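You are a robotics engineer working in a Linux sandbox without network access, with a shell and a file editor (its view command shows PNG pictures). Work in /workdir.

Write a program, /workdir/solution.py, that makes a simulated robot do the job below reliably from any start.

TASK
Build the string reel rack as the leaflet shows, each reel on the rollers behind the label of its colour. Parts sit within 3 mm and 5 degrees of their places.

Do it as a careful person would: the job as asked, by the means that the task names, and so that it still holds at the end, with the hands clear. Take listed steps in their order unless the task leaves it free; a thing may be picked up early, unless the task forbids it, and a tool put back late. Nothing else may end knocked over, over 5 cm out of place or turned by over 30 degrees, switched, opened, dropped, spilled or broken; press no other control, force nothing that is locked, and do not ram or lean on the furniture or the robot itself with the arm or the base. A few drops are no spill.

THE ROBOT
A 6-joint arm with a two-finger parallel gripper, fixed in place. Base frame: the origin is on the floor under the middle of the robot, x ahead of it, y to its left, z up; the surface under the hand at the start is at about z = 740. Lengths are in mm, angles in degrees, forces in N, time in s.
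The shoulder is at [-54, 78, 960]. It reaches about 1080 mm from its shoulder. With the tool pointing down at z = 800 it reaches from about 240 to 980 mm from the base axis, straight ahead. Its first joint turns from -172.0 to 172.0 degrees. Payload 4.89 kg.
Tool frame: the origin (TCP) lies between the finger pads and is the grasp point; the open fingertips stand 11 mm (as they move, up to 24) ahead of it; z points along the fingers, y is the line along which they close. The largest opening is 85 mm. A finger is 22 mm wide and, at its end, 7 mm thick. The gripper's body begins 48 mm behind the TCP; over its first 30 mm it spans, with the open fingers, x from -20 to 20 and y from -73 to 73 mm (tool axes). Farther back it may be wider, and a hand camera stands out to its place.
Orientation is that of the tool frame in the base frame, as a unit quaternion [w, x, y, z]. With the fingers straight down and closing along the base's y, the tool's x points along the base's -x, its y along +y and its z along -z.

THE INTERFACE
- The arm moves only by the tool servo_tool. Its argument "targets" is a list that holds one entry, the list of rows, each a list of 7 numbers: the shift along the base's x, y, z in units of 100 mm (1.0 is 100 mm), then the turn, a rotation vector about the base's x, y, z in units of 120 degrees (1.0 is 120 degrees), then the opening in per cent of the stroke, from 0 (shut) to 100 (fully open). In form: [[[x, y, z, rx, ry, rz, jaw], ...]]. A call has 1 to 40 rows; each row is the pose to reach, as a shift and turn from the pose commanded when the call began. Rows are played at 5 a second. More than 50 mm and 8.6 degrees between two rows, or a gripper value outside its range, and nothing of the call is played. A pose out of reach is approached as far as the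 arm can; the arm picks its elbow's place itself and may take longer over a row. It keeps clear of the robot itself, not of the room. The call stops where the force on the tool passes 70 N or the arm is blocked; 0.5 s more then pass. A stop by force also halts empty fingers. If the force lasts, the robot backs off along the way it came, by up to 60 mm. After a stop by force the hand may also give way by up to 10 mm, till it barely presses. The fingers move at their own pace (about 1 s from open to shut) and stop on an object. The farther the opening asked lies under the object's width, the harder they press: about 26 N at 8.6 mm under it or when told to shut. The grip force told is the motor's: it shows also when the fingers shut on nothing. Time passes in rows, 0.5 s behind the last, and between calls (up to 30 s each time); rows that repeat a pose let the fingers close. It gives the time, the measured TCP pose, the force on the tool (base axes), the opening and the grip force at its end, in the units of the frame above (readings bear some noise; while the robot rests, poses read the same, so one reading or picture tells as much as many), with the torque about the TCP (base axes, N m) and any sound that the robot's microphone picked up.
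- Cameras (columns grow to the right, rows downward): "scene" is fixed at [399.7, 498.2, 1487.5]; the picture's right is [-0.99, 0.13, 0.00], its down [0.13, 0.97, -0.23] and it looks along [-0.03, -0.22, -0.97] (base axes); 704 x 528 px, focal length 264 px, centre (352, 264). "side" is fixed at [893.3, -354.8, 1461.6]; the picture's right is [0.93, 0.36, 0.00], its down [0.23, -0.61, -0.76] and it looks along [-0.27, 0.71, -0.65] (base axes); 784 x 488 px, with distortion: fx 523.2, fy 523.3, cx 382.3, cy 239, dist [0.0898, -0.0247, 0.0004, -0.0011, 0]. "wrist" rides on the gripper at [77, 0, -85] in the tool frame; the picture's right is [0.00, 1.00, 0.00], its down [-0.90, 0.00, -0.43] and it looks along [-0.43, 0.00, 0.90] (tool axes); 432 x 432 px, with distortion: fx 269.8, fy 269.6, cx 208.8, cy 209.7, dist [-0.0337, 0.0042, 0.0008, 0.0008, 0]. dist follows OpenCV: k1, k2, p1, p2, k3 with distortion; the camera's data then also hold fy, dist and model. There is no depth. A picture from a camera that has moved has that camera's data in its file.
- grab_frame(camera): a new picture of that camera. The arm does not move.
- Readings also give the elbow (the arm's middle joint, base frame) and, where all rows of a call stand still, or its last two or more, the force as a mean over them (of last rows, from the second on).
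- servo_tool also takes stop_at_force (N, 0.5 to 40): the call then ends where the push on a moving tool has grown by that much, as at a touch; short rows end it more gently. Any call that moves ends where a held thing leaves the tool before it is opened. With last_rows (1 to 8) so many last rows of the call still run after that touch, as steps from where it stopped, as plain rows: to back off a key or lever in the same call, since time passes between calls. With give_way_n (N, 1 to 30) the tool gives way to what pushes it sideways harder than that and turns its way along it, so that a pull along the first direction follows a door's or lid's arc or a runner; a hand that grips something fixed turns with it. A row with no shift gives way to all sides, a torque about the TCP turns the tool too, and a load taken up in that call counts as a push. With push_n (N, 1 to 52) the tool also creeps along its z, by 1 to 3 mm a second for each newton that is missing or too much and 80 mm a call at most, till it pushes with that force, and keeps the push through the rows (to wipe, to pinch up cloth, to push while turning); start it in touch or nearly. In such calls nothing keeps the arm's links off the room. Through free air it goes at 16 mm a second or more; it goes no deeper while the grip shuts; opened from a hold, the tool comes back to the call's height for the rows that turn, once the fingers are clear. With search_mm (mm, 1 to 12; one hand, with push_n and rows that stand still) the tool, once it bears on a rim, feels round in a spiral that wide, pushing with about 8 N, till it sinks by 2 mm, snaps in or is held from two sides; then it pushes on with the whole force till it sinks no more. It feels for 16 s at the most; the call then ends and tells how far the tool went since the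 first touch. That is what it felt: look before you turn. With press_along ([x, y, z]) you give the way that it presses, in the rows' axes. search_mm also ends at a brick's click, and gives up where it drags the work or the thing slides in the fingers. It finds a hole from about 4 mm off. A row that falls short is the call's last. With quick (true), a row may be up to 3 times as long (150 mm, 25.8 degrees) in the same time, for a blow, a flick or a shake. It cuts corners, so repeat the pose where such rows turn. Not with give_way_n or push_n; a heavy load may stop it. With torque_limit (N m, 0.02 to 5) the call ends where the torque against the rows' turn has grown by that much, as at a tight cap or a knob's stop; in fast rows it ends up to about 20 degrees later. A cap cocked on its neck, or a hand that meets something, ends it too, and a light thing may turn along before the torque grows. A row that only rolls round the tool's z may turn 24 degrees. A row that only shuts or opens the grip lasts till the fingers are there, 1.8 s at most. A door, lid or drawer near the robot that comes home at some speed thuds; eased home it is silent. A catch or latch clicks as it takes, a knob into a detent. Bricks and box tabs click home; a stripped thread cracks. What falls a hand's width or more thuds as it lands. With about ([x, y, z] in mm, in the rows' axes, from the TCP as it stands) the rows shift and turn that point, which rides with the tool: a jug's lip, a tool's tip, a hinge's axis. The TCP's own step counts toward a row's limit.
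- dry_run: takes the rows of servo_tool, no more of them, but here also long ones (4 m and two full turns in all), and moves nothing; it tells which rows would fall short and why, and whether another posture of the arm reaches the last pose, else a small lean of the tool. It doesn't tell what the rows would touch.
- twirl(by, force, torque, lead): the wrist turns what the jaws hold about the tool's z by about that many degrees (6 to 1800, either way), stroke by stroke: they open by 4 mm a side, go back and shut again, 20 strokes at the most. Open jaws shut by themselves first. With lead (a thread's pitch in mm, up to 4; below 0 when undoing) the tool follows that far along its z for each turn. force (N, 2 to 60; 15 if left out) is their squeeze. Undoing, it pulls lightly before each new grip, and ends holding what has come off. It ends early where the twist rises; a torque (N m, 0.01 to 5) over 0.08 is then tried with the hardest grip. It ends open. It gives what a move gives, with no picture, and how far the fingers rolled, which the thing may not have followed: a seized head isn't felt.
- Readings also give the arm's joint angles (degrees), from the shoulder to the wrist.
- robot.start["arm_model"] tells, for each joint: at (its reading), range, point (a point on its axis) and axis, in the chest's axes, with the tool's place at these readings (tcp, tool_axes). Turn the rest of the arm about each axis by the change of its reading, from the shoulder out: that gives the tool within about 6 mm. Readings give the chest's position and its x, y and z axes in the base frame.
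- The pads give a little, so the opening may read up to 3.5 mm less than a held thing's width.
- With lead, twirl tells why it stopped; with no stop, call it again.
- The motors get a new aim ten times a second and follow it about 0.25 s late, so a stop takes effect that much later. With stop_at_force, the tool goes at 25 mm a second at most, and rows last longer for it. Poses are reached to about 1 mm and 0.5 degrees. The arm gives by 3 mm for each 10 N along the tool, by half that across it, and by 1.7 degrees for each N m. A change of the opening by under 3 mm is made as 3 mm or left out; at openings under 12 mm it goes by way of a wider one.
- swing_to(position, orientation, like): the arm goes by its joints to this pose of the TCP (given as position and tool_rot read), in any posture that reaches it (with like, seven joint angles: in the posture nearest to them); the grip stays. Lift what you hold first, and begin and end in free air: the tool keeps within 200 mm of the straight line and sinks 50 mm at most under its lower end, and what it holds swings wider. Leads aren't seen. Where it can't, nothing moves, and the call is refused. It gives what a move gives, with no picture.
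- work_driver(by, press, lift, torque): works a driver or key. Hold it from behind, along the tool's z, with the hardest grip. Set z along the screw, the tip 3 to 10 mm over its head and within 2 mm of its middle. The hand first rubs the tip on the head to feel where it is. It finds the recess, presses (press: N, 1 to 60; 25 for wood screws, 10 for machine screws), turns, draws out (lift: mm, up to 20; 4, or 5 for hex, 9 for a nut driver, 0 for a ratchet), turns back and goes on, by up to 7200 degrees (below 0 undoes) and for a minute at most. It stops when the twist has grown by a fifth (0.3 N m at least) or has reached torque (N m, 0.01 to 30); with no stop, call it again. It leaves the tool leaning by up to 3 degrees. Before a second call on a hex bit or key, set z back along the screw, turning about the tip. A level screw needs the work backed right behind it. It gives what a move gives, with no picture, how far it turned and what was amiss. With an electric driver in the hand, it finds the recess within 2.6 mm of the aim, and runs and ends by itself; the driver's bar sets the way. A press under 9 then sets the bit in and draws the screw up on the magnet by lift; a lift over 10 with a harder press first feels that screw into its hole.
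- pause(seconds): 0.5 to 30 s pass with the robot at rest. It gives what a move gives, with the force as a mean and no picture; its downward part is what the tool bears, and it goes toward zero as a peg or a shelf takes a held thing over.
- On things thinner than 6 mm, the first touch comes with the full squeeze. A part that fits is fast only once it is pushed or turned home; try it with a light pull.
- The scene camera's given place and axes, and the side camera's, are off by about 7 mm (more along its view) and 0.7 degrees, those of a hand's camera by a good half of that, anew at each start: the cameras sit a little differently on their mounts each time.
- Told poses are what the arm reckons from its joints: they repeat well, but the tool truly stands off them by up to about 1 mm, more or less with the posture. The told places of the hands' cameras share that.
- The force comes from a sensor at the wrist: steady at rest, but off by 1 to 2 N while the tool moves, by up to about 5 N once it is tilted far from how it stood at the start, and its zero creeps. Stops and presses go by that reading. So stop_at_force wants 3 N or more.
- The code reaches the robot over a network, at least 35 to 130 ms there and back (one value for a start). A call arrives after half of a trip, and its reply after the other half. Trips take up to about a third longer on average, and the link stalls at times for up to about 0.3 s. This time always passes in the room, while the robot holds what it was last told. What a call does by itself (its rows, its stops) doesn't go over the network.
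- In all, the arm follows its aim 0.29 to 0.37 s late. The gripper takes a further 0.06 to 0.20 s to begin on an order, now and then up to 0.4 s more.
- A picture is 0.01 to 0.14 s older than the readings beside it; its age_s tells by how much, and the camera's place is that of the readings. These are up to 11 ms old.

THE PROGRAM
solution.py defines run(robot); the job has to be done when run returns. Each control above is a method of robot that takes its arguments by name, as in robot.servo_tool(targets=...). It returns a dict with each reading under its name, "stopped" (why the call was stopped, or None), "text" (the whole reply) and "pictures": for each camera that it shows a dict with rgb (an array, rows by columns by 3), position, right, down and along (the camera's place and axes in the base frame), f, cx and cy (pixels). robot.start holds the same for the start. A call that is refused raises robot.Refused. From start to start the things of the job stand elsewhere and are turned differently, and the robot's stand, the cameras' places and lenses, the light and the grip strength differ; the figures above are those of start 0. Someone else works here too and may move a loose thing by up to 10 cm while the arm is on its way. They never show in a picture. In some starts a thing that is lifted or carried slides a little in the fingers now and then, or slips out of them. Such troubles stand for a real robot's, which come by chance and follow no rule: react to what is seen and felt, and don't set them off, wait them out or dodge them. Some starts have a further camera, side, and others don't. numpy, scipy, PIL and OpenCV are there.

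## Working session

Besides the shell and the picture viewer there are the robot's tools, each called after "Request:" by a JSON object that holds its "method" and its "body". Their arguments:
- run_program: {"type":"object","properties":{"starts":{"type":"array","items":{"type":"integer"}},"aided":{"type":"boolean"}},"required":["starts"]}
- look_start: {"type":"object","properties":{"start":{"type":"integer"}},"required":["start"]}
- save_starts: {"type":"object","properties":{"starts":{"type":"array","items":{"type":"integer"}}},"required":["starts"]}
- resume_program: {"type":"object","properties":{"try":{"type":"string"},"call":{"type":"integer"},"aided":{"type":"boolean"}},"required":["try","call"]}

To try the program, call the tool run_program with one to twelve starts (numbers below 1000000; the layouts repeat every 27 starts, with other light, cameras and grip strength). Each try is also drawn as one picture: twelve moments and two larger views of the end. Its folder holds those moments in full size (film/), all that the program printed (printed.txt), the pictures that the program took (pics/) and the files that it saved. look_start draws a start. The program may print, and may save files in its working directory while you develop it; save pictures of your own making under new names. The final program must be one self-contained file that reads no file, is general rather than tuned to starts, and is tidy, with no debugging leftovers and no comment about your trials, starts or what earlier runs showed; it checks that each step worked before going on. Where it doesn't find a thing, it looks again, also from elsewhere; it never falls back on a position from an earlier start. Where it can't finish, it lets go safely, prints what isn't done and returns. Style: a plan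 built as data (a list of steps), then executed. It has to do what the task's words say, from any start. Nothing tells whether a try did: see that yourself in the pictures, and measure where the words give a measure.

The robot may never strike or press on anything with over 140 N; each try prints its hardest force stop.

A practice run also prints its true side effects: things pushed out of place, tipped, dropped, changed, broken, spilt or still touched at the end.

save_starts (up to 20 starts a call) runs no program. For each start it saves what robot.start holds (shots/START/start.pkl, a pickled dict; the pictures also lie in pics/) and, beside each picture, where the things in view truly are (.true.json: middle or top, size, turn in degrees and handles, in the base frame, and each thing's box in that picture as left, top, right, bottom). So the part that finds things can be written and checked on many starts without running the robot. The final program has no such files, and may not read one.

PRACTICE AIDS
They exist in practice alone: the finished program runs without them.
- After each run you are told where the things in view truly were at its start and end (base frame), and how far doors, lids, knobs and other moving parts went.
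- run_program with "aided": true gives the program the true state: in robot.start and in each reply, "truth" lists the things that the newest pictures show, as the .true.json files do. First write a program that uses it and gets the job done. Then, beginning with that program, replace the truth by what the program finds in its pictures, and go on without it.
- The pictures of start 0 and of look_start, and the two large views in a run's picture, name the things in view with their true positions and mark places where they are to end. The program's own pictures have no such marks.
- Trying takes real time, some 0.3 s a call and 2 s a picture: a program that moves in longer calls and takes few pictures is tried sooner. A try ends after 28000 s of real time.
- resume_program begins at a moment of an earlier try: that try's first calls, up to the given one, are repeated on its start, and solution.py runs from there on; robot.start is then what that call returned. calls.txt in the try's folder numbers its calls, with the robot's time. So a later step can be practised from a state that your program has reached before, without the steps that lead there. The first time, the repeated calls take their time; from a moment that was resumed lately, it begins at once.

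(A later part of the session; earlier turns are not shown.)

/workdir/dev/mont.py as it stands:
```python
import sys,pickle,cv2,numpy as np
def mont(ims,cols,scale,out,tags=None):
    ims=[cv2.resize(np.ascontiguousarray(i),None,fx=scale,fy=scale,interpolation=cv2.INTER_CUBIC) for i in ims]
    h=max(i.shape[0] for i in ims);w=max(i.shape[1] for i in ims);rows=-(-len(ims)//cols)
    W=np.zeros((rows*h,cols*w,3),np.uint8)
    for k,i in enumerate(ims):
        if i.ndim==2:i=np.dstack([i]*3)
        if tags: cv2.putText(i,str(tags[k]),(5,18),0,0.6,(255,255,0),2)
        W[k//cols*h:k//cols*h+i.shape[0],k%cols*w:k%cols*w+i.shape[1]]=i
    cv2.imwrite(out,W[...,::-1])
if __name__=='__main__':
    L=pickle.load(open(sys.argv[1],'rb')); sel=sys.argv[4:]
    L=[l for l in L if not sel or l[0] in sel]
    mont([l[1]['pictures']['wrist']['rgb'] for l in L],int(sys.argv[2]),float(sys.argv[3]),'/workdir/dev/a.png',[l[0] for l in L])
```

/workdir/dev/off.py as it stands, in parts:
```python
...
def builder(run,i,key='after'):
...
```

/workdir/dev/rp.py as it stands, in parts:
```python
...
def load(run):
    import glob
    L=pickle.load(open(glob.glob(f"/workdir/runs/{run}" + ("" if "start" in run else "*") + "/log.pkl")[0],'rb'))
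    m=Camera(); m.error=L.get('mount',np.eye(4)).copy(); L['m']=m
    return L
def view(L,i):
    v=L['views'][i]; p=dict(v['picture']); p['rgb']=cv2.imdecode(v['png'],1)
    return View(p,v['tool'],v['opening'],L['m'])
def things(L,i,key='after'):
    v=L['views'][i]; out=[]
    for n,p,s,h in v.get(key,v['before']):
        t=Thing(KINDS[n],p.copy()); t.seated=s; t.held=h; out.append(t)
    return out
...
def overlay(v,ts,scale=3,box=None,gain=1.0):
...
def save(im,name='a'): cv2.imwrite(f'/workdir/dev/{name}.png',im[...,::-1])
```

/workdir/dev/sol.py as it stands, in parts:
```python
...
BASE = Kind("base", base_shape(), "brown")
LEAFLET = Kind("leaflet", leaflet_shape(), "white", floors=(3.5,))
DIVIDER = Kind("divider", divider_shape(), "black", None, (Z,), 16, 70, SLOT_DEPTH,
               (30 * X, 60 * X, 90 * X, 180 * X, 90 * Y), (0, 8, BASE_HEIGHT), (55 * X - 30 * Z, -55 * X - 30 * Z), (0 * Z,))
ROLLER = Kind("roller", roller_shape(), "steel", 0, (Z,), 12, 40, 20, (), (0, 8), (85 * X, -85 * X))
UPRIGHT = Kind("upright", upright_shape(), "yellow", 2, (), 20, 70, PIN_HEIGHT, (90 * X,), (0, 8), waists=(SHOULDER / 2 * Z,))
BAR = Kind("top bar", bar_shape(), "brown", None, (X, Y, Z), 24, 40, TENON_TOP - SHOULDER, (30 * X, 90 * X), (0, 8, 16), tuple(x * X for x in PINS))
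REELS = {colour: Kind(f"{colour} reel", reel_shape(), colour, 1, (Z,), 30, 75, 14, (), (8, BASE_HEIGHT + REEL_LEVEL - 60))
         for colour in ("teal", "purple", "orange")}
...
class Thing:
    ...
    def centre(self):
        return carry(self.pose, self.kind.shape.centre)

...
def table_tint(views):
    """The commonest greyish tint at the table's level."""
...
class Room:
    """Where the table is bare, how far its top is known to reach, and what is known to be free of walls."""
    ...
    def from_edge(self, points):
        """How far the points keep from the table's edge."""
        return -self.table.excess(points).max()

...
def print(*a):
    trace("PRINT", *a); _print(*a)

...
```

```bash
cd /workdir; cat src/80_build.py; cat build.sh dev/hooks.py dev/scen2.py dev/stage2.py dev/adopt.py
```

```text
# ---------------------------------------------------------------- building

SLIDES, SWINGS = range(-4, 31, 2), (-9, -6, -4, -2, 2, 4, 6, 9)
NUDGES = [3 * Y, -3 * Y] + [x * X for x in (0, -3, 3, -7, 7, -11, 11, -15, 15)]
OFFSETS = [0 * X] + [carry(turn(angle * Z), radius * X) for radius in (1.2, 2.4) for angle in (0, 120, 240, 60, 180, 300)]
TRIES = 16


def persist(action, *arguments):
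    """Does the action, starting it anew after a setback or two."""
    for _ in range(3):
        try:
            return action(*arguments)
        except Setback as setback:
            print(f"{action.__name__}: {setback}")
    raise Failure("the setbacks do not end")


class Builder(Scout):
    """Picks parts up and sets them into the rack."""

    def crowding(self, points, tool, things, ample=8.0):
        """The cost of coming straight down to a pose close to things or walls; endless for a collision."""
        way = [self.arm.within_reach(shift(z=z) @ tool) for z in (0, 15, 40, 70, 100, 140, 180)]
        excess = self.overreach(points, tool).max()
        space = self.space(points, way, things) if excess < 90 and self.space(points, way[:1], things) > 0 else 0
        return 30 * (max(ample - space, 0) / ample) ** 2 + 1.3 * max(excess - 20, 0) if space > 0 else np.inf

    def awkwardness(self, tool, lift):
        """How little the arm likes to work at a pose; endless if it cannot."""
        if angle_between(tool[:3, 2], -Z) > 64 or not (self.arm.reaches(tool) and self.arm.reaches(shift(z=lift) @ tool)):
            return np.inf
        return abs(self.arm.posture(tool)[2]) / 90

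    def staleness(self, tool):
        """A pose costs more for each time that it has been tried without getting the part built in."""
        return sum(15 * np.exp(-norm(spot(used) - spot(tool)) / 10) for used in self.tried_poses)

    def grip_cost(self, part, grip):
        tool, open_hand = part.pose @ grip.tool, hand_shape(grip.opening).skin
        shut_hand = hand_shape(grip.width).skin
        hand = np.vstack([open_hand, shut_hand[shut_hand[:, 2] > fingertip(grip.opening) + 1] - Z])
        floor = TABLE + 8 * (part.skin[:, 2].min() > TABLE + 5)
        cost = self.awkwardness(tool, part.kind.lift)
        if cost == np.inf or not clears_floor(hand, tool, floor):
            return np.inf
        if clearance(swept(open_hand, [shift(z=z) @ tool for z in (0, 10, 20)]), [part], 5) < 1.2:
            return np.inf
        return cost + self.staleness(tool) + self.crowding(hand, tool, self.besides(part))

    def choose_grip(self, parts, step=None):
        """The part that is easiest to take and the grip for it, or None. With a step, the grip must suit that too."""
        choices = [(grip.dislike, (part, grip)) for part in parts for grip in grips_on(part)]
        for part, grip in cheapest_first(choices, lambda choice: self.grip_cost(*choice)):
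            if not (step and step.takes(part, grip)) or self.choose_target(step, part, grip.in_hand) is not None:
                return part, grip
        return None

    def see_closely(self, part, least):
        """Corrects the pose of the part below the hand."""
        view = self.look()
        nudges = carry(turn(bearing(view.tool[:3, 0]) * Z), NUDGES)
        fit = max(fit_edges(Thing(part.kind, pose_of(nudge) @ part.pose), [view], self.besides(part), pose_of(part.centre),
                            (3, 3, 0.1, 0.03, 0.03, 2)).doubted(norm(nudge) / 200) for nudge in nudges)
        trace("fit part", fit.merit, fit.samples, spot(inv(part.pose) @ fit.pose), turn_vector(inv(part.pose) @ fit.pose))
        if fit.merit < least:
            raise Setback(f"the {part.kind.name} is not where it was")
        part.pose = fit.pose

    def pick(self, part, grip, least):
        arm, kind = self.arm, part.kind
        trace("grip", kind.name, part.centre, spot(grip.tool), "lean", angle_between((part.pose @ grip.tool)[:3, 2], -Z), grip.opening, None if grip.direct else grip.then_up)
        self.tried_poses.append(part.pose @ grip.tool)
        self.go(arm.within_reach(shift(z=65) @ part.pose @ grip.tool), grip.opening)
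        self.see_closely(part, least)
        tool = part.pose @ grip.tool
        arm.move(arm.within_reach(shift(z=50) @ tool))
        arm.move(tool, step=5, stop_at_force=5)
        if arm.pose[2, 3] - tool[2, 3] > 3.5:
            raise Setback(f"the fingers met something beside the {kind.name}")
        arm.set_jaw(0)
        trace("gripped", arm.opening, arm.force, spot(inv(arm.pose) @ tool))
        miss, skew = inv(arm.pose) @ tool, norm(turn_vector(grip.tool @ grip.in_hand))
        if -4 < arm.opening - grip.width < 6:
            self.grip, self.in_hand = grip, pose_of(spot(miss) * (1, 0, 1)) @ turn(turn_vector(miss) * Y) @ grip.in_hand
        elif skew > 7 and arm.opening > 8:      # the pads have not squared it: it is carried away as it lies
            self.grip = replace(grip, width=round(arm.opening), then_up=part.pose[2, :3], direct=False)
            self.in_hand = inv(arm.pose) @ part.pose
        else:
            arm.set_jaw(grip.opening)
            raise Setback(f"the fingers missed the {kind.name}")
        self.held = part

    def lift(self):
        """Lifts the gripped part free. One that has slid far in the fingers is put back to be gripped anew."""
        arm, part, firm = self.arm, self.held, Thing(self.held.kind, self.in_hand)
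        arm.move(shift(z=part.kind.lift) @ arm.aim, step=12, rest=1)
        self.see_held(self.look())
        if norm(Thing(part.kind, self.in_hand).centre - firm.centre) > (28 if part.kind is UPRIGHT else 12):
            self.lower()
            self.let_go(8)
            raise Setback(f"the {part.kind.name} slid too far in the fingers")
        if arm.opening > self.grip.width + 2:
            self.grip.direct = False

    def lower(self):
        """Goes straight down till the hand or what it holds meets something."""
        self.arm.move(shift(z=TABLE + 25 - self.arm.aim[2, 3]) @ self.arm.aim, step=4, stop_at_force=4)

    def holds(self):
        return self.arm.opening > self.grip.width - 6

    def see_held(self, view, room_below=np.inf):
        """Finds how the held part has slid or swung in the fingers. Tells whether it is seen there."""
        if not self.holds():
            raise Setback(f"the {self.held.kind.name} slipped out")
        part, pads = self.held, view.tool @ shift(z=fingertip(self.grip.width) - 8)
        along = 0.1 if part.kind is UPRIGHT else 1
        play = 0.5 if part.kind is UPRIGHT or not self.grip.direct else 0.03

        def fit_from(pose, sink, swing):
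            leeway = (along, 0.2, sink, 0.2, swing, 0.2)
            return fit_edges(Thing(part.kind, pose), [view], self.besides(), pads, leeway, (4, 2.5, 1.5))

        fit = max(fit_from(part.pose, 0.15, play),
                  *(fit_from(shift(z=-slide) @ part.pose, 1, play).doubted(0.1 + abs(slide) / 600)
                    for slide in SLIDES if slide < room_below))
        if part.kind.spin_axis != 1:
            fit = max(fit, *(fit_from(pads @ turn(angle * Y) @ inv(pads) @ pose, 1, 2).doubted(0.15)
                             for angle in SWINGS for pose in (part.pose, fit.pose)))
        d = inv(pads) @ fit.pose @ inv(part.pose) @ pads
        trace("fit held", fit.merit, fit.samples, spot(d), turn_vector(d), "centre", carry(inv(view.tool) @ fit.pose, part.kind.shape.centre))
        if fit.merit > 0.3:
            part.pose, self.in_hand = fit.pose, inv(view.tool) @ fit.pose
        return fit.merit > 0.3

    def see_base(self, view):
        base = self.base
        fit = fit_edges(base, [view], self.besides(base) + [self.held], base.pose, (1, 1, 0.1, 0.01, 0.01, 0.6), (3, 2, 1.5))
        trace("fit base", fit.support, fit.samples, spot(inv(base.pose) @ fit.pose), turn_vector(inv(base.pose) @ fit.pose))
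        if fit.support < 0.55:
            raise Setback("the base is not where it was", base.centre)
        self.move_base(fit.pose)

    def choose_target(self, step, part, in_hand):
        """Of the part's poses that all fill the seat, the one that suits the hand best."""
        kind, choices = step.kind, []
        for like in kind.likenesses(3):
            tool = self.base.pose @ step.seat @ like @ inv(in_hand)
            dislike = angle_between(tool[:3, 2], -Z) / 5 + self.awkwardness(tool, kind.engage + 30)
            if kind is UPRIGHT:
                dislike += (angle_between(tool[:3, 0], self.base.pose[:3, :3] @ spot(step.seat)) / 50) ** 2
            choices.append((dislike, (tool, step.seat @ like)))
        hand = hand_shape(kind.width + 8).skin
        for _, target in cheapest_first(choices, lambda choice: self.crowding(hand, choice[0], self.besides(part))):
            return target
        return None

    def insert(self, step):
        """Brings the held part into its seat, aiming anew each time it lands on a rim. Tells whether it is in."""
        arm, kind, target = self.arm, step.kind, self.choose_target(step, self.held, self.in_hand)
        if target is None:
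            return False
        snug = kind in (DIVIDER, UPRIGHT, BAR)

        def goal(height=0.0):
            return shift(z=height) @ self.base.pose @ target @ inv(self.in_hand)

        def sight():
            view = self.look()
            seen = self.see_held(view)
            self.see_base(view)
            return seen

        rack_top = max(thing.skin[:, 2].max() for thing in (self.base, *self.built.values()))
        over_rack = rack_top + 20 - carry(self.base.pose @ target, kind.shape.skin)[:, 2].min()
        self.go(arm.within_reach(goal(over_rack)))
        if not sight():
            return False
        arm.move(arm.within_reach(goal(over_rack)))
        offset, further_offsets = 0 * X, iter(OFFSETS)
        for attempt in range(len(OFFSETS)):
            arm.move(goal(kind.engage + 20), step=8 if attempt else 30, rest=1)
            if attempt or over_rack > kind.engage + 70:
                sight()
            aside = pose_of(offset + stage_offset(step, attempt))
            arm.settle(aside @ goal(kind.engage + 5), carry(self.in_hand, kind.ends), 0.35 if snug else 0.7)
            before = spot(arm.pose) - spot(goal())
            touched = arm.move(aside @ goal(-12), step=2.5, stop_at_force=10 if snug else 5)
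            heights = [arm.pose[2, 3] - goal()[2, 3]]
            trace("inserted", kind.name, attempt, touched, "before", before @ arm.pose[:3, :3], "after", (spot(arm.pose) - spot(goal())) @ arm.pose[:3, :3], arm.force)
            seats = carry(self.base.pose @ target, kind.ends)
            if touched and max(heights) > kind.engage / 5 and self.see_held(self.look(), max(heights) + 4):
                heights = (carry(self.held.pose, kind.ends) - seats)[:, 2]
                trace("height", heights)
            if touched and max(heights) <= kind.engage / 5:
                return True
            arm.move(shift(z=goal(kind.engage + 12)[2, 3] - arm.aim[2, 3]) @ arm.aim, step=4)
            if max(heights) > kind.engage + 6 or norm(turn_vector(inv(self.grip.in_hand) @ self.in_hand)) > 12:
                break
            if kind is DIVIDER and np.ptp(heights) > 3:     # the slot lies toward the end that dipped in
                offset = offset + 1.2 * unit(seats[np.argmin(heights)] - seats.mean(axis=0))
            else:
                offset = next(further_offsets)
        return False

    def let_go(self, gap):
        arm = self.arm
        self.held.pose = arm.pose @ self.in_hand
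        arm.set_jaw(self.grip.width + gap)
        self.held = None
        arm.move(arm.within_reach(shift(z=70) @ arm.aim), step=15, rest=1)

    def choose_resting_place(self, resting):
        """A place and a yaw at which the held part is easily set on bare table and easily taken again."""
        kind, bulk = self.held.kind, self.bulk()

        def lying(choice):
            return Thing(kind, resting(*choice) @ self.in_hand)

        def setting_cost(choice):
            core = lying(choice).core
            margin, risk = self.room.margins(core).min(), max(180 - self.room.from_edge(core), 0) / 8
            return self.awkwardness(resting(*choice), 70) + max(90 - margin, 0) / 8 + risk if margin > 20 else np.inf

        def crowding_cost(choice):
            return self.crowding(bulk, resting(*choice), self.besides(), ample=50)

        def taking_cost(choice):
            return min(60, *(self.grip_cost(lying(choice), grip) for grip in next_grips))

        next_grips = sorted(grips_on(lying((TABLE * Z, 0))), key=lambda grip: grip.dislike)[:6]
        choices = [(abs(norm(place[:2]) - 650) / 40 + norm(place - spot(self.arm.pose)) / 150, (place, yaw))
                   for place in self.room.bare_spots for yaw in range(0, 360, 20)]
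        for choice in cheapest_first(choices, setting_cost, crowding_cost, taking_cost):
            return choice
        raise Setback(f"there is no room to set the {kind.name} down")

    def set_aside(self):
        """Sets the held part down on bare table, turned as its grip intends."""
        arm, part = self.arm, self.held

        def resting(place, yaw):
            tool = turn(yaw * Z) @ aligning((DOWN @ self.in_hand)[:3, :3] @ self.grip.then_up, Z) @ DOWN
            lying = Thing(part.kind, tool @ self.in_hand)
            return pose_of(place - (*lying.centre[:2], lying.skin[:, 2].min())) @ tool

        self.see_held(self.look())
        choice = self.choose_resting_place(resting)
        trace("set aside", *choice)
        self.go(shift(z=45) @ resting(*choice))
        self.see_held(self.look())
        arm.move(shift(z=35) @ resting(*choice))
        arm.move(shift(z=-12) @ resting(*choice), step=2.5, stop_at_force=4)
        self.let_go(14)

    def draw_out(self, part):
        """Sets the shut fingers on a part that has no room for a grip, and draws it to where it has more."""
        arm, hand, others, from_edge = self.arm, hand_shape(0).skin, self.besides(part), self.room.from_edge
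        top = max(part.skin, key=lambda point: point[2] - 2 * norm((point - part.centre)[:2]))

        def drawing_cost(choice):
            tool, way = choice
            gaps = [clearance(part.core + share * way + 2 * Z, others, 25) for share in (0, 0.3, 0.6, 1)]
            if min(gaps) < min(gaps[0], 0) or from_edge(part.core + way) < min(from_edge(part.core), 15):
                return np.inf
            cost = self.awkwardness(tool, 70) + 25 - gaps[-1] + max(80 - from_edge(part.core + way), 0) / 2
            cost += self.staleness(pose_of(top + way))
            return cost + sum(self.crowding(hand, pose_of(share * way) @ tool, others) for share in (0, 0.5, 1))

        tools = [(tool_pose(top, yaw, pitch) @ shift(z=-fingertip(0)), abs(pitch) / 5)
                 for yaw in range(0, 360, 30) for pitch in (0, -20, 20, -35)]
        choices = [(dislike, (tool, carry(turn(angle * Z), 45 * X))) for tool, dislike in tools for angle in range(0, 360, 30)]
        for tool, way in cheapest_first(choices, drawing_cost):
            trace("draw out", part.centre, way, tool[:3, 2])
            self.tried_poses.append(pose_of(top + way))
            self.go(arm.within_reach(shift(z=40) @ tool), 0)
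            if arm.move(shift(z=-8) @ tool, step=4, stop_at_force=4):
                arm.move(pose_of(way) @ arm.aim, step=4, push_n=6, press_along=[0, 0, -1])
            arm.move(arm.within_reach(shift(z=70) @ arm.aim), step=15)
            return
        raise Setback(f"there is no room to grip the {part.kind.name}", part.centre)

    def carry_out(self, step, first_try):
        """One go at a step. A part that lies badly, or is in the way, is only set down anew."""
        if not self.held:
            strays = [part for part in self.loose_parts() if clearance(part.skin, [self.base, *self.built.values()]) < 6]
            parts = strays or [part for part in self.loose_parts() if part.kind is step.kind]
            neighbours = [other for other in self.loose_parts() if other not in parts and clearance(other.skin, parts) < 40]
            choice = self.choose_grip(parts, step) or self.choose_grip(neighbours)
            if not choice:
                self.draw_out(parts[0])
                self.review(parts[0].centre)
                return
            self.pick(*choice, least=0.5 if first_try else 0.35)
            self.lift()
        part = self.held
        ready = step.takes(part, self.grip)
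        if ready and self.insert(step):
            self.let_go(8)
            part.pose = self.base.pose @ step.seat
            self.built[step] = part
            if not self.is_seated(step, [self.look()]):
                self.review(self.base.centre)
        else:
            self.set_aside()
            self.review(part.centre)
            if ready:
                self.review(self.base.centre)

    def recover(self, setback):
        """Gets clear of the things after a setback, and looks at what has become of them."""
        arm, part, lost = self.arm, self.held, []
        excess = self.overreach(self.bulk(), arm.aim).max()
        if isinstance(setback, Bump) and excess > 20:
            arm.move(self.off_walls(arm.aim, self.bulk(), excess - 10), step=5)
        if not part:
            arm.move(arm.within_reach(shift(z=70) @ arm.aim), step=15)
        else:
            arm.set_jaw(0)
            part.pose = arm.pose @ self.in_hand
            if not self.holds():
                lost = [part]
                if arm.opening > 4:
                    self.lower()
                else:
                    self.things.remove(part)
                self.let_go(8)
            elif isinstance(setback, Bump):
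                self.grip.direct = False
        self.review(spot(arm.pose) if setback.place is None else setback.place, lost)

    def undone(self):
        return [step for step in self.plan if step not in self.built]

    def execute(self, plan):
        self.plan, tries = plan, dict.fromkeys(plan, 0)
        while self.undone():
            step = self.undone()[0]
            tries[step] += 1
            trace("== step", step, tries[step])
            if tries[step] > TRIES:
                raise Failure(f"{TRIES} tries did not get the {step}")
            try:
                self.carry_out(step, tries[step] == 1)
                last_of_its_kind = all(other.kind is not step.kind for other in self.undone())
                if last_of_its_kind and self.faulty_steps(self.look_round(self.base.centre)):
                    self.review(self.base.centre)
            except Setback as setback:
                print(f"{step}: {setback}")
                persist(self.recover, setback)

    def withdraw(self):
        """Sets down what is still held and takes the hand clear of the work."""
        arm = self.arm
        if self.held:
            try:
                self.set_aside()
            except Setback:
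                self.lower()
                self.let_go(14)
        self.go(turn(np.clip(bearing(spot(arm.aim)), 0, 50) * Z) @ tool_pose((520, 0, SWEEP_LEVEL), 0))


@dataclass(eq=False)
class Step:
    kind: Kind
    rests_on: Kind
    seat: np.ndarray            # the part's pose on the base
    where: str

    def takes(self, part, grip):
        return part.kind is self.kind and grip.direct

    def __str__(self):
        return f"{self.kind.name} {self.where}"


def make_plan(label_colours):
    """The leaflet's steps, in its order."""
    across = turn(90 * Z)
    return [*(Step(DIVIDER, BASE, shift(x, 0, DIVIDER_TOP - 30) @ across, f"into slot {n}") for n, x in enumerate(SLOTS, 1)),
            *(Step(ROLLER, DIVIDER, shift(0, y, ROLLER_LEVEL), f"into the {row} notches") for row, y in zip(("front", "rear"), NOTCHES)),
            *(Step(REELS[colour], ROLLER, shift(x, 0, REEL_LEVEL) @ across, "behind its label") for colour, x in zip(label_colours, BAYS)),
            *(Step(UPRIGHT, BASE, shift(x), f"onto pin {n}") for n, x in enumerate(PINS, 1)),
            Step(BAR, UPRIGHT, shift(z=SHOULDER + 7), "onto the uprights")]


def run(robot):
    builder = Builder(robot)
    try:
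        builder.execute(make_plan(persist(builder.survey)))
        print("The rack is built.")
    except Failure as failure:
        print(f"Giving up, as {failure}. Not done: {', '.join(map(str, builder.undone())) or 'the whole rack'}.")
    try:
        builder.withdraw()
    except Setback as setback:
        print(f"The hand could not be taken clear: {setback}")
#!/bin/bash
cd /workdir; cat src/*.py dev/hooks.py $1 > solution.py; cp solution.py dev/sol.py; python3 -c "import sys; sys.path.insert(0,'dev'); import sol"


# ================= development hooks
import pickle as _pickle, time as _time, traceback as _tb
np.set_printoptions(suppress=True, precision=2, linewidth=200)
_LOG = {"views": [], "calls": []}
_OUT = []
_STATE = {}

def trace(*a):
    _OUT.append(f"[{len(_LOG['calls'])}] " + " ".join(str(round(float(x), 2) if isinstance(x, (float, np.floating)) else np.array(x) if isinstance(x, list) and x and isinstance(x[0], np.floating) else x) for x in a))

def _flush():
    if _STATE.get("b") is not None and _LOG["views"] and "after" not in _LOG["views"][-1]:
        b = _STATE["b"]
        _LOG["views"][-1]["after"] = [(t.kind.name, t.pose.copy(), t in b.built.values(), t is b.held) for t in b.things]

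def record(b, view, picture):
    _STATE["b"] = b
    _LOG["views"].append(dict(picture={k: v for k, v in picture.items() if k != "rgb"}, png=cv2.imencode(".png", np.asarray(picture["rgb"]))[1],
        tool=view.tool, opening=b.arm.opening, call=len(_LOG["calls"]), truth=b.robot.truth,
        before=[(t.kind.name, t.pose.copy(), t in b.built.values(), t is b.held) for t in b.things]))
    trace("view", len(_LOG["views"]) - 1)

def truth_thing(t):
    n, c, yaw = t["name"], np.array(t["centre"]), t.get("yaw", 0)
    P = lambda a: pose_of(c) @ turn((yaw + a) * Z)
    if n == "reel rack base": return Thing(BASE, P(0) @ shift(0, 11, -1))
    if n == "black divider": return Thing(DIVIDER, P(90) @ turn(t["tilt"] * X))
    if n == "steel roller": return Thing(ROLLER, P(90))
    if n == "yellow upright": return Thing(UPRIGHT, P(0) @ shift(z=-93))
    if n == "wooden top bar": return Thing(BAR, P(0) @ turn(t["tilt"] * X))
    if n == "reel rack leaflet": return Thing(LEAFLET, P(0) @ shift(z=-133))
    if "string reel" in n: return Thing(REELS[n.split()[0]], P(0))

def truth_things(robot):
    return [x for x in map(truth_thing, robot.truth) if x]

def stage_offset(step, attempt): return 0 * X

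class _Robot:
    def __init__(s, r):
        s.r, s.start, s.Refused, s.truth = r, r.start, r.Refused, r.start.get("truth")
    def __getattr__(s, name):
        def call(**kw):
            _flush()
            r = getattr(s.r, name)(**kw)
            old, s.truth = s.truth, r.get("truth", s.truth)
            _LOG["calls"].append((name, kw, {k: v for k, v in r.items() if k not in ("pictures", "wrist", "scene", "side")}))
            extra = [l for l in r["text"].split("\n") if l.split(":")[0] not in ("time_s", "position", "tool_rot", "wrist_force", "ft_torque", "grip_width", "grasp_force", "joint angles", "elbow", "chest position", "chest axes", "taken", "truth", "mean force") and not l.startswith("joints allow")]
            if extra: trace("TEXT", extra)
            if old and s.truth and "position" in r:
                for t in s.truth:
                    if all(o["name"] != t["name"] or norm(np.subtract(o["centre"], t["centre"])) > 1.8 for o in old) and any(o["name"] == t["name"] for o in old):
                        w, x, y, z = r["tool_rot"]
                        rel = Rotation.from_quat([x, y, z, w]).inv().apply(np.subtract(t["centre"], r["position"]))
                        trace("   true", t["name"], t["centre"], t.get("yaw"), t.get("tilt"), "in tool", rel.round(1), "w", r["grip_width"])
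            return r
        return call

_run = run
_print = print
def print(*a):
    trace("PRINT", *a); _print(*a)

def run(robot):
    t0 = _time.time(); r = _Robot(robot)
    try:
        _run(r)
    except Exception:
        _print(_tb.format_exc()); trace(_tb.format_exc())
    finally:
        _flush()
        if _STATE.get("b") is not None: _LOG["mount"] = _STATE["b"].camera.error
        _LOG["start"] = {k: v for k, v in robot.start.items() if k not in ("scene", "side", "wrist", "pictures")}
        _LOG["start"]["pictures"] = {"wrist": robot.start["pictures"]["wrist"]} if "wrist" in robot.start["pictures"] else {}
        _pickle.dump(_LOG, open("log.pkl", "wb")); open("trace.txt", "w").write("\n".join(_OUT) + "\n")
        _print("real", round(_time.time() - t0), "cpu", round(_time.process_time()))
_SEED, _MAX, _P, _DRAG, _STEPS, _LATE = 200, {"divider": 2, "upright": 1, "bar": 1}, {"divider": 0.45, "upright": 0.5, "bar": 1}, (), 12, 0.45


# ================= staging: random drops
import os as _os, re as _re
_N = int((_re.findall(r"start(\d+)", _os.getcwd()) or [0])[-1])
_RNG = np.random.default_rng(_N + _SEED)
_go, _cg, _mp = Builder.go, Builder.choose_grip, make_plan
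_COUNT = {"drops": 0, "drags": 0}
def _g(self, goal, jaw=None):
    if self.held and norm((spot(goal) - spot(self.arm.aim))[:2]) > 100 and _COUNT.get(self.held.kind, 0) < _MAX.get(self.held.kind.name.split()[-1], 0) and self.grip.direct and _RNG.random() < _P.get(self.held.kind.name.split()[-1], 0):
        _COUNT[self.held.kind] = _COUNT.get(self.held.kind, 0) + 1
        rows = []; play = self.arm.play; self.arm.play = lambda poses, **k: rows.extend(poses)
        _go(self, goal, jaw); self.arm.play = play
        k = int(_RNG.integers(int(_LATE * len(rows)), max(len(rows) - 3, 1)))
        tilt = _RNG.uniform(-7, 7, 3) * (1, 1, 0)
        if k: play(rows[:k])
        lean = lambda p: pose_of(spot(p), (turn(tilt) @ p)[:3, :3])
        self.arm.move(lean(self.arm.aim))
        play([lean(p) for p in rows[k:k + 3]], jaw=self.grip.width + 10)
        raise Setback(f"staged drop {k}/{len(rows)}")
    return _go(self, goal, jaw)
def _c(self, parts, step=None):
    if _N in _DRAG and parts and all(abs(p.pose[2, 2]) < 0.9 and p.kind is DIVIDER for p in parts) and _COUNT["drags"] < 2 and step:
        _COUNT["drags"] += 1; _COUNT["skip"] = 1
        return None
    if not step and _COUNT.pop("skip", 0): return None
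    return _cg(self, parts, step)
Builder.go, Builder.choose_grip = _g, _c
def make_plan(c): return _mp(c)[:_STEPS]

_ex = Builder.execute
def _e(self, plan):
    self.plan = plan
    for step, part in itertools.product(self.plan, self.loose_parts()):
        if part.kind is step.kind and part.misfit(self.base.pose @ step.seat) < SEATED:
            self.built[step] = part
    _ex(self, plan[:max(plan.index(s) for s in [plan[0], *self.built]) + 2])
Builder.execute = _e
```

```bash
cd /workdir/runs; ls | tail -15; grep -n "no room to set" 022_start31/trace.txt | head; n=$(grep -n "no room to set" 022_start31/trace.txt | head -1 | cut -d: -f1); sed -n "$((n-25)),$((n+12))p" 022_start31/trace.txt | cut -c1-230
```

```text
019_start52
020_start27
021_start39
022_start28
022_start30
022_start31
022_start33
022_start35
022_start37
022_start40
022_start42
022_start44
022_start45
022_start47
022_start53
158:[120] PRINT divider into slot 2: there is no room to set the divider down
172:[128] PRINT divider into slot 2: there is no room to set the divider down
186:[136] PRINT divider into slot 2: there is no room to set the divider down
[100] fit held 0.92 106 [-0.09  0.05 -0.02] [-0.03 -0.    0.09] centre [-0.27  0.05 25.19]
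[100] choice 0.33
[101]    true black divider [564.0, 328.0, 1010.0] -51.0 0 in tool [ 0.1 -0.1 25. ] w 16.0
[103] TEXT ['heard: thud']
[103]    true black divider [582.0, 305.0, 784.0] 120.0 124 in tool [ -9.8  83.  252.3] w 26.5
[103] PRINT divider into slot 2: staged drop 9/19
[108] view 34
[110] view 35
[112] view 36
[112] found base 0.67 [628.41 222.13 763.04] [  0.    -0.   122.84]
[112] seated? divider into slot 1 0.96 371 0.93
[112] reviewed upright 0.84 [-1.1   0.98 -0.  ]
[112] reviewed divider 0.82 [0.73 0.04 0.05]
[112] found divider 0.61 [581.24 305.08 782.69] [-38.7  138.48 -76.52]
[112] == step divider into slot 2 2
[112] choice 41.83
[112] grip divider [581.24 305.08 782.69] [ -1.25 -18.27  -3.19] lean 30.85 74 [-1.  0.  0.]
[114] view 37
[114] fit part 0.61 145 [-0.44 -0.05  0.1 ] [-0.   -0.1  -0.06]
[117] gripped 61.5 [-1.8  5.2  4.1] [-0.22 -1.04  0.3 ]
[118]    true black divider [582.0, 303.0, 853.0] 121.0 123 in tool [-6.8  0.  16.4] w 61.5
[119] view 38
[119] fit held 0.4 106 [ 0.56 -0.13 -0.08] [0.   4.07 0.03] centre [-7.09 -0.13 17.8 ]
[120] view 39
[120] fit held 0.58 107 [ 0.12 -0.04 -0.  ] [ 0.01  0.13 -0.02] centre [-6.96 -0.17 17.81]
[120] PRINT divider into slot 2: there is no room to set the divider down
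[122]    true black divider [587.0, 290.0, 950.0] -44.0 106 in tool [-6.4  0.3 15.7] w 61.5
[123] view 40
[124]    true black divider [642.0, 306.0, 940.0] 73.0 107 in tool [-6.8 -0.1 16.6] w 61.5
[125] view 41
[126]    true black divider [588.0, 277.0, 948.0] 126.0 105 in tool [-6.9  0.3 16.7] w 61.5
[127] view 42
[127] found base 0.87 [628.33 222.27 763.04] [  0.    -0.   122.75]
[127] reviewed upright 0.82 [ 0.42 -0.17  0.  ]
[127] reviewed top bar 0.82 [-0.02  0.13  0.  ]
[127] reviewed divider 0.75 [-0.43 -0.09  1.28]
[127] == step divider into slot 2 3
[128] view 43
```

```bash
cd /workdir/dev; cat off.py rp.py ed.py sum.sh
```

```text
from rp import *
import time
def builder(run,i,key='after'):
    L=load(run); vs=[view(L,k) for k in range(12)]; L['m'].tint=table_tint(vs[:6])
    class R: start=L['start']; Refused=KeyError
    b=Builder(sol._Robot(R)); b.camera=L['m']; b.room=Room(vs,things(L,11)); b.things=things(L,i,key); b.base=[t for t in b.things if t.kind is BASE][0]
    b.plan=make_plan(('teal','orange','purple'))
    for s in b.plan:
        for t in b.things:
            if t.seated and t.kind is s.kind and t.misfit(b.base.pose@s.seat)<4: b.built[s]=t
    return b,L
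def last(): return float([o for o in sol._OUT if 'choice' in o][-1].split()[2])
import sys,pickle,cv2,numpy as np
sys.path.insert(0,'/workdir/dev')
import sol
from sol import *
print=sol._print
from mont import mont
KINDS={k.name:k for k in [BASE,LEAFLET,*PARTS]}
def load(run):
    import glob
    L=pickle.load(open(glob.glob(f"/workdir/runs/{run}" + ("" if "start" in run else "*") + "/log.pkl")[0],'rb'))
    m=Camera(); m.error=L.get('mount',np.eye(4)).copy(); L['m']=m
    return L
def view(L,i):
    v=L['views'][i]; p=dict(v['picture']); p['rgb']=cv2.imdecode(v['png'],1)
    return View(p,v['tool'],v['opening'],L['m'])
def things(L,i,key='after'):
    v=L['views'][i]; out=[]
    for n,p,s,h in v.get(key,v['before']):
        t=Thing(KINDS[n],p.copy()); t.seated=s; t.held=h; out.append(t)
    return out
def true_things(L,i):
    return [x for x in map(sol.truth_thing,L['views'][i]['truth']) if x]
def overlay(v,ts,scale=3,box=None,gain=1.0):
    im=cv2.resize((255*(v.rgb/255)**(1/gain)).astype(np.uint8),None,fx=scale,fy=scale,interpolation=cv2.INTER_CUBIC)
    for t in ts:
        m=match_edges(v,t,[o for o in ts if o is not t],2.5)
        if not len(m.points): continue
        for p,q,f in zip(v.project(carry(t.pose,m.points)),m.pixels,m.found):
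            P=tuple(int(x) for x in np.round(((p+.5)*scale-.5)*16)); Q=tuple(int(x) for x in np.round(((q+.5)*scale-.5)*16))
            cv2.circle(im,P,16,(255,0,0) if f else (255,0,255),-1,cv2.LINE_AA,4)
            if f: cv2.circle(im,Q,12,(0,255,0),-1,cv2.LINE_AA,4)
    if box: im=im[int(box[1]*scale):int(box[3]*scale),int(box[0]*scale):int(box[2]*scale)]
    return im
def save(im,name='a'): cv2.imwrite(f'/workdir/dev/{name}.png',im[...,::-1])
def sub(f,a,b):
    import glob
    f=glob.glob(f'/workdir/src/{f}*')[0]
    s=open(f).read(); assert s.count(a)>=1,(f,a); open(f,'w').write(s.replace(a,b))
#!/bin/bash
# short summary of traces
for d in "$@"; do echo "#### $d"; awk '
/== step/ {step=$0; if ($NF>1) print; next}
/PRINT|missing|set aside|Traceback|Error|height/ {print; next}
/calibrated/ {print; next}
/ found / {m=$0; sub(/ \[ *-?[0-9].*/,"",m); n=split(m,a," "); if (a[n]<0.56 || $1!="[22]" && $1!="[12]") print m; next}
/reviewed/ {m=$0; sub(/ (\[ *-?[0-9]|None).*/,"",m); n=split(m,a," "); if (a[n]<0.65) print; next}
/ grip / {if ($NF!="None" || $(NF-2)>12 ) print; next}
/fit (part|held|base)/ {if ($4<0.68) print; next}
/seated/ {if ($(NF-2)<0.6 || $NF>1.6) print; next}
/inserted/ {if ($0 !~ / 0 True/) print; next}
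' $d/trace.txt | cut -c1-150; done
```

```bash
cd /workdir/runs; for r in 022_start28 022_start35; do echo "## $r"; grep -n -E "staged drop|found top bar|missing top bar|true wooden|PRINT top" $r/trace.txt | tail -42 | cut -c1-170 | head -30; done
```

```text
## 022_start28
28:[24] found top bar 0.71 [348.25 604.22 763.  ] [  0.     0.   134.99]
123:[86] PRINT divider into slot 4: staged drop 16/20
208:[157] PRINT divider into slot 3: staged drop 11/16
518:[390]    true wooden top bar [348.0, 603.0, 803.0] -45.0 0 in tool [-31.3  -0.3  16. ] w 23.9
522:[392]    true wooden top bar [529.0, 483.0, 997.0] -172.0 0 in tool [-32.2  -0.6  15.9] w 23.9
523:[393]    true wooden top bar [527.0, 482.0, 995.0] -173.0 5 in tool [-31.5  -0.2  16.5] w 23.9
526:[394]    true wooden top bar [551.0, 538.0, 805.0] -127.0 61 in tool [-14.4  98.8 200.9] w 34.0
527:[394] PRINT top bar onto the uprights: staged drop 21/31
538:[403] missing top bar 0.32
542:[409] missing top bar 0.32
546:[415] missing top bar 0.32
550:[421] missing top bar 0.32
554:[427] missing top bar 0.32
558:[433] missing top bar 0.32
562:[439] missing top bar 0.32
566:[445] missing top bar 0.32
570:[451] found top bar 0.39 [1036.24 -340.51  768.88] [28.61 15.54 41.56]
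579:[457]    true wooden top bar [548.0, 539.0, 804.0] -125.0 51 in tool [-64.6  -6.8 177.6] w 20.0
584:[459]    true wooden top bar [505.0, 552.0, 755.0] -135.0 69 in tool [ 24.1  48.6 359.3] w 20.0
603:[471]    true wooden top bar [502.0, 554.0, 752.0] -135.0 90 in tool [ 26.2  50.7 158.8] w 20.0
617:[480] PRINT top bar onto the uprights: there is no room to grip the top bar
622:[487] PRINT top bar onto the uprights: there is no room to grip the top bar
627:[494] PRINT top bar onto the uprights: there is no room to grip the top bar
632:[501] PRINT top bar onto the uprights: there is no room to grip the top bar
637:[508] PRINT top bar onto the uprights: there is no room to grip the top bar
642:[515] PRINT top bar onto the uprights: there is no room to grip the top bar
647:[522] PRINT top bar onto the uprights: there is no room to grip the top bar
652:[529] PRINT top bar onto the uprights: there is no room to grip the top bar
657:[536] PRINT top bar onto the uprights: there is no room to grip the top bar
662:[543] PRINT top bar onto the uprights: there is no room to grip the top bar
## 022_start35
28:[24] found top bar 0.75 [387.61 509.11 763.  ] [ -0.    -0.   130.53]
75:[50] PRINT divider into slot 2: staged drop 13/26
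129:[88]    true wooden top bar [393.0, 512.0, 763.0] -53.0 0 in tool [227.6  70.8 289.2] w 26.2
130:[88] PRINT divider into slot 3: staged drop 9/20
531:[389] PRINT top bar onto the uprights: the top bar is not where it was
536:[396] found top bar 0.87 [393.44 512.31 763.  ] [  0.     0.   -53.43]
544:[402]    true wooden top bar [393.0, 512.0, 803.0] -54.0 0 in tool [-32.2  -0.2  16.5] w 23.9
548:[404]    true wooden top bar [613.0, 309.0, 997.0] 65.0 0 in tool [-31.8  -0.8  16.7] w 23.9
549:[406]    true wooden top bar [502.0, 325.0, 796.0] 3.0 84 in tool [-19.8 134.2 187. ] w 33.8
551:[406] PRINT top bar onto the uprights: staged drop 20/24
562:[415] missing top bar 0.46
566:[421] missing top bar 0.46
570:[427] found top bar 0.46 [607.82  -9.52 755.  ] [ -0.    -0.   -45.06]
586:[438]    true wooden top bar [478.0, 315.0, 791.0] 10.0 90 in tool [155.5 -77.9 113.7] w 30.0
613:[452] PRINT top bar onto the uprights: the top bar is not where it was
618:[459] missing top bar 0.07
622:[465] found top bar 0.48 [466.47 354.49 763.  ] [-0.    0.   36.07]
629:[467] PRINT top bar onto the uprights: the top bar is not where it was
634:[474] missing top bar 0.25
638:[480] missing top bar 0.25
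642:[486] missing top bar 0.28
646:[492] missing top bar 0.28
650:[498] missing top bar 0.28
654:[504] missing top bar 0.28
658:[510] missing top bar 0.28
662:[516] missing top bar 0.29
666:[522] missing top bar 0.31
670:[528] missing top bar 0.36
674:[534] missing top bar 0.36
678:[540] found top bar 0.36 [ 697.89 -274.44  747.  ] [-0.    0.   44.97]
```

```bash
cd /workdir/runs; sed -n '527,572p' 022_start28/trace.txt | cut -c1-140 | grep -v TEXT | head -24; sed -n '551,572p;672,680p' 022_start35/trace.txt | cut -c1-140| grep -v TEXT
```

```text
[394] PRINT top bar onto the uprights: staged drop 21/31
[399] view 121
[401] view 122
[403] view 123
[403] found base 0.63 [564.8  404.77 763.06] [  0.     0.   -47.89]
[403] seated? upright onto pin 1 0.26 347 0.73
[403] seated? purple reel behind its label 0.66 186 0.55
[403] seated? orange reel behind its label 0.83 309 1.11
[403] seated? teal reel behind its label 0.77 318 0.7
[403] reviewed upright 0.22 [ -1.16   1.2  -16.76]
[403] found upright 0.52 [492.62 499.74 851.83] [-1.46 -2.02 24.44]
[403] missing top bar 0.32
[405] view 124
[407] view 125
[409] view 126
[409] missing top bar 0.32
[411] view 127
[413] view 128
[415] view 129
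[415] missing top bar 0.32
[417] view 130
[419] view 131
[421] view 132
[421] missing top bar 0.32
[406] PRINT top bar onto the uprights: staged drop 20/24
[411] view 129
[413] view 130
[415] view 131
[415] found base 0.76 [612.16 297.89 763.1 ] [  -0.      0.   -107.19]
[415] seated? upright onto pin 2 0.92 335 0.64
[415] seated? purple reel behind its label 0.82 340 0.59
[415] seated? orange reel behind its label 0.59 336 0.97
[415] seated? teal reel behind its label 0.32 281 0.62
[415] reviewed teal reel 0.34 [-0.22  0.73 -0.1 ]
[415] found teal reel 0.57 [639.81 350.67 855.58] [ -0.     0.   -20.24]
[415] missing top bar 0.46
[417] view 132
[419] view 133
[421] view 134
[421] missing top bar 0.46
[423] view 135
[425] view 136
[427] view 137
[427] found top bar 0.46 [607.82  -9.52 755.  ] [ -0.    -0.   -45.06]
[427] == step teal reel behind its label 2
[427] choice 6.25
[532] view 185
[534] view 186
[534] missing top bar 0.36
[536] view 187
[538] view 188
[540] view 189
[540] found top bar 0.36 [ 697.89 -274.44  747.  ] [-0.    0.   44.97]
[540] == step top bar onto the uprights 5
[540] choice 269.15
```

```bash
cd /workdir/dev; export OMP_NUM_THREADS=1 OPENBLAS_NUM_THREADS=1; cat > t.py <<'E'
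from off import *
ims=[]
for run,i,vs in (('022_start28',144,(144,)),('022_start35',137,(131,135)),('022_start35',189,(187,189))):
    b,L=builder(run,i)
    for k in vs:
        v=view(L,k)
        ims.append(overlay(v,[t for t in b.things if t.kind is BAR],1.5))
b,L=builder('022_start28',148)
for k in (147,):
    ims.append(overlay(view(L,k),[t for t in b.things if t.kind is BAR],1.5))
save(np.vstack([np.hstack(ims[:3]),np.hstack(ims[3:6])]))
E
python3 t.py
```

```text
(no output)
```

View /workdir/dev/a.png

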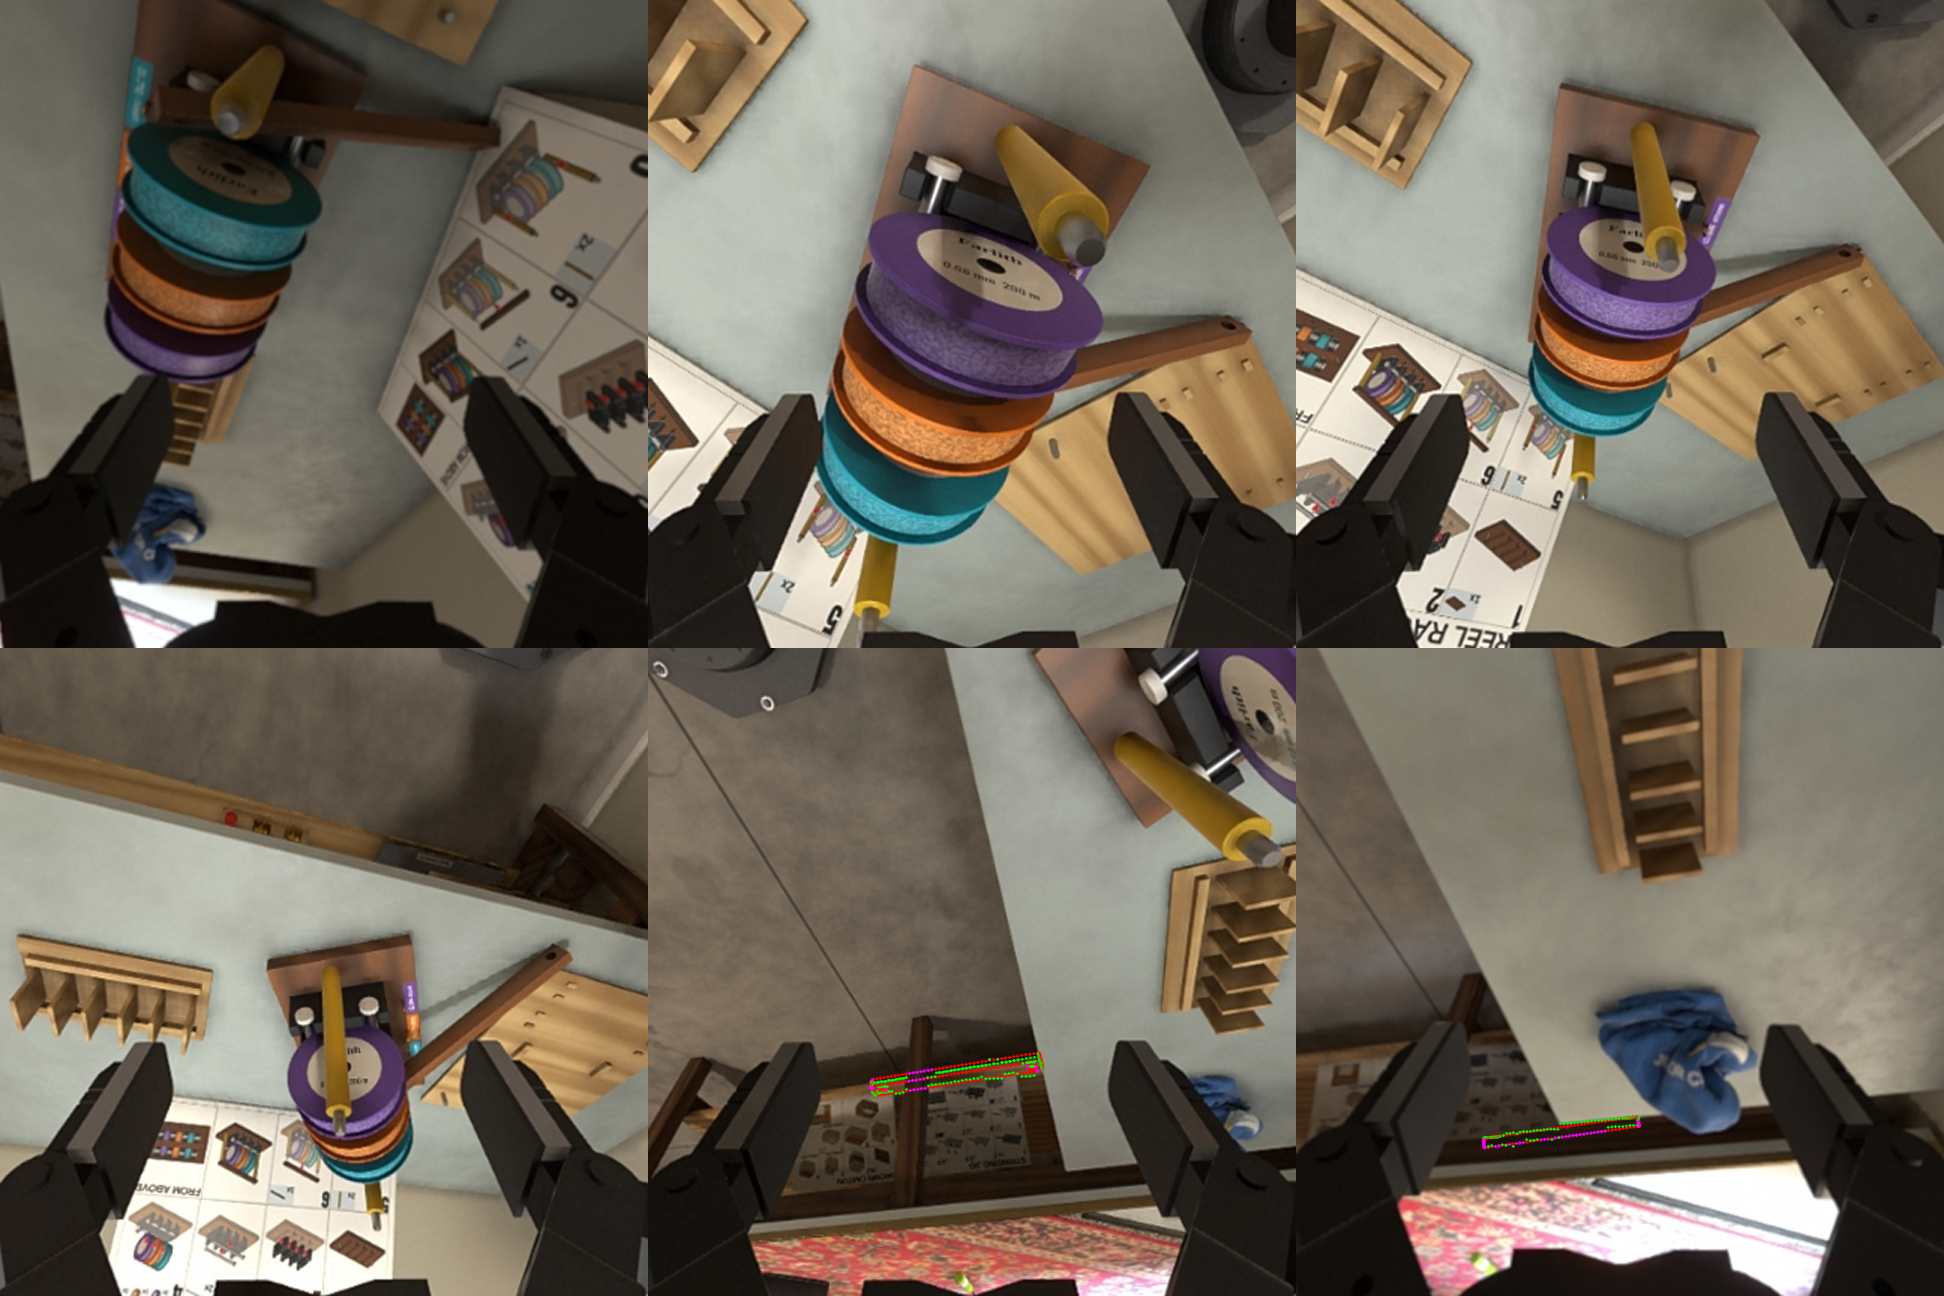

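```bash
cd /workdir/dev; export OMP_NUM_THREADS=1 OPENBLAS_NUM_THREADS=1; cat > t.py <<'E'
from off import *
import glob,os
seen=set()
for d in sorted(glob.glob('/workdir/runs/0*_start*'))[::-1]:
    run=os.path.basename(d); n=int(run.split('start')[1])%27
    if n in seen or not os.path.exists(d+'/log.pkl') or int(run[:3])<12 or int(run[:3]) in (20,21): continue
    try:
        L=load(run); vs=[view(L,k) for k in range(12)]; L['m'].tint=table_tint(vs[:6])
        ts=things(L,11)
    except Exception as e: continue
    if len(ts)<14: continue
    seen.add(n)
    r6=Room(vs[:6],[t for t in ts if t.kind is LEAFLET]); r12=Room(vs,[t for t in ts if t.kind in (BASE,LEAFLET,UPRIGHT,*REELS.values())]); r0=Room(vs[:6],[])
    f=lambda r,ks: round(min(r.from_edge(t.centre[None]) for t in ts if t.kind in ks))
    print(run,n,'leaflet',f(r0,[LEAFLET]),'tall',f(r6,[UPRIGHT,*REELS.values()]),'rest',f(r12,[BAR,DIVIDER,ROLLER]),'area',round(ConvexHull(r12.top[:,:2]).volume/1e4))
E
python3 t.py
```

```text
022_start53 26 leaflet 135 tall 203 rest 74 area 70
022_start45 18 leaflet 44 tall 125 rest 66 area 64
022_start44 17 leaflet 131 tall 195 rest 53 area 67
022_start40 13 leaflet 145 tall 207 rest 38 area 64
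022_start37 10 leaflet 42 tall 138 rest 56 area 58
022_start35 8 leaflet 169 tall 208 rest 76 area 69
022_start33 6 leaflet 112 tall 188 rest 69 area 65
022_start31 4 leaflet 107 tall 184 rest 64 area 66
022_start30 3 leaflet 137 tall 209 rest 54 area 68
022_start28 1 leaflet 113 tall 212 rest 46 area 73
019_start52 25 leaflet 86 tall 175 rest 65 area 62
019_start49 22 leaflet 229 tall 184 rest 68 area 66
019_start46 19 leaflet 123 tall 125 rest 66 area 66
019_start43 16 leaflet 244 tall 212 rest 68 area 73
019_start41 14 leaflet 74 tall 142 rest 63 area 64
019_start39 12 leaflet 104 tall 210 rest 64 area 69
019_start38 11 leaflet 156 tall 192 rest 52 area 73
019_start36 9 leaflet 168 tall 210 rest 53 area 71
019_start34 7 leaflet 115 tall 195 rest 52 area 66
019_start32 5 leaflet 135 tall 205 rest 62 area 68
019_start29 2 leaflet 247 tall 174 rest -14 area 63
018_start23 23 leaflet 316 tall 206 rest -21 area 72
018_start21 21 leaflet 61 tall 173 rest 66 area 64
018_start20 20 leaflet 137 tall 174 rest 67 area 67
018_start0 0 leaflet 97 tall 172 rest 61 area 66
016_start15 15 leaflet 39 tall 146 rest 65 area 66
015_start1023 24 leaflet 261 tall 147 rest -3 area 64
```

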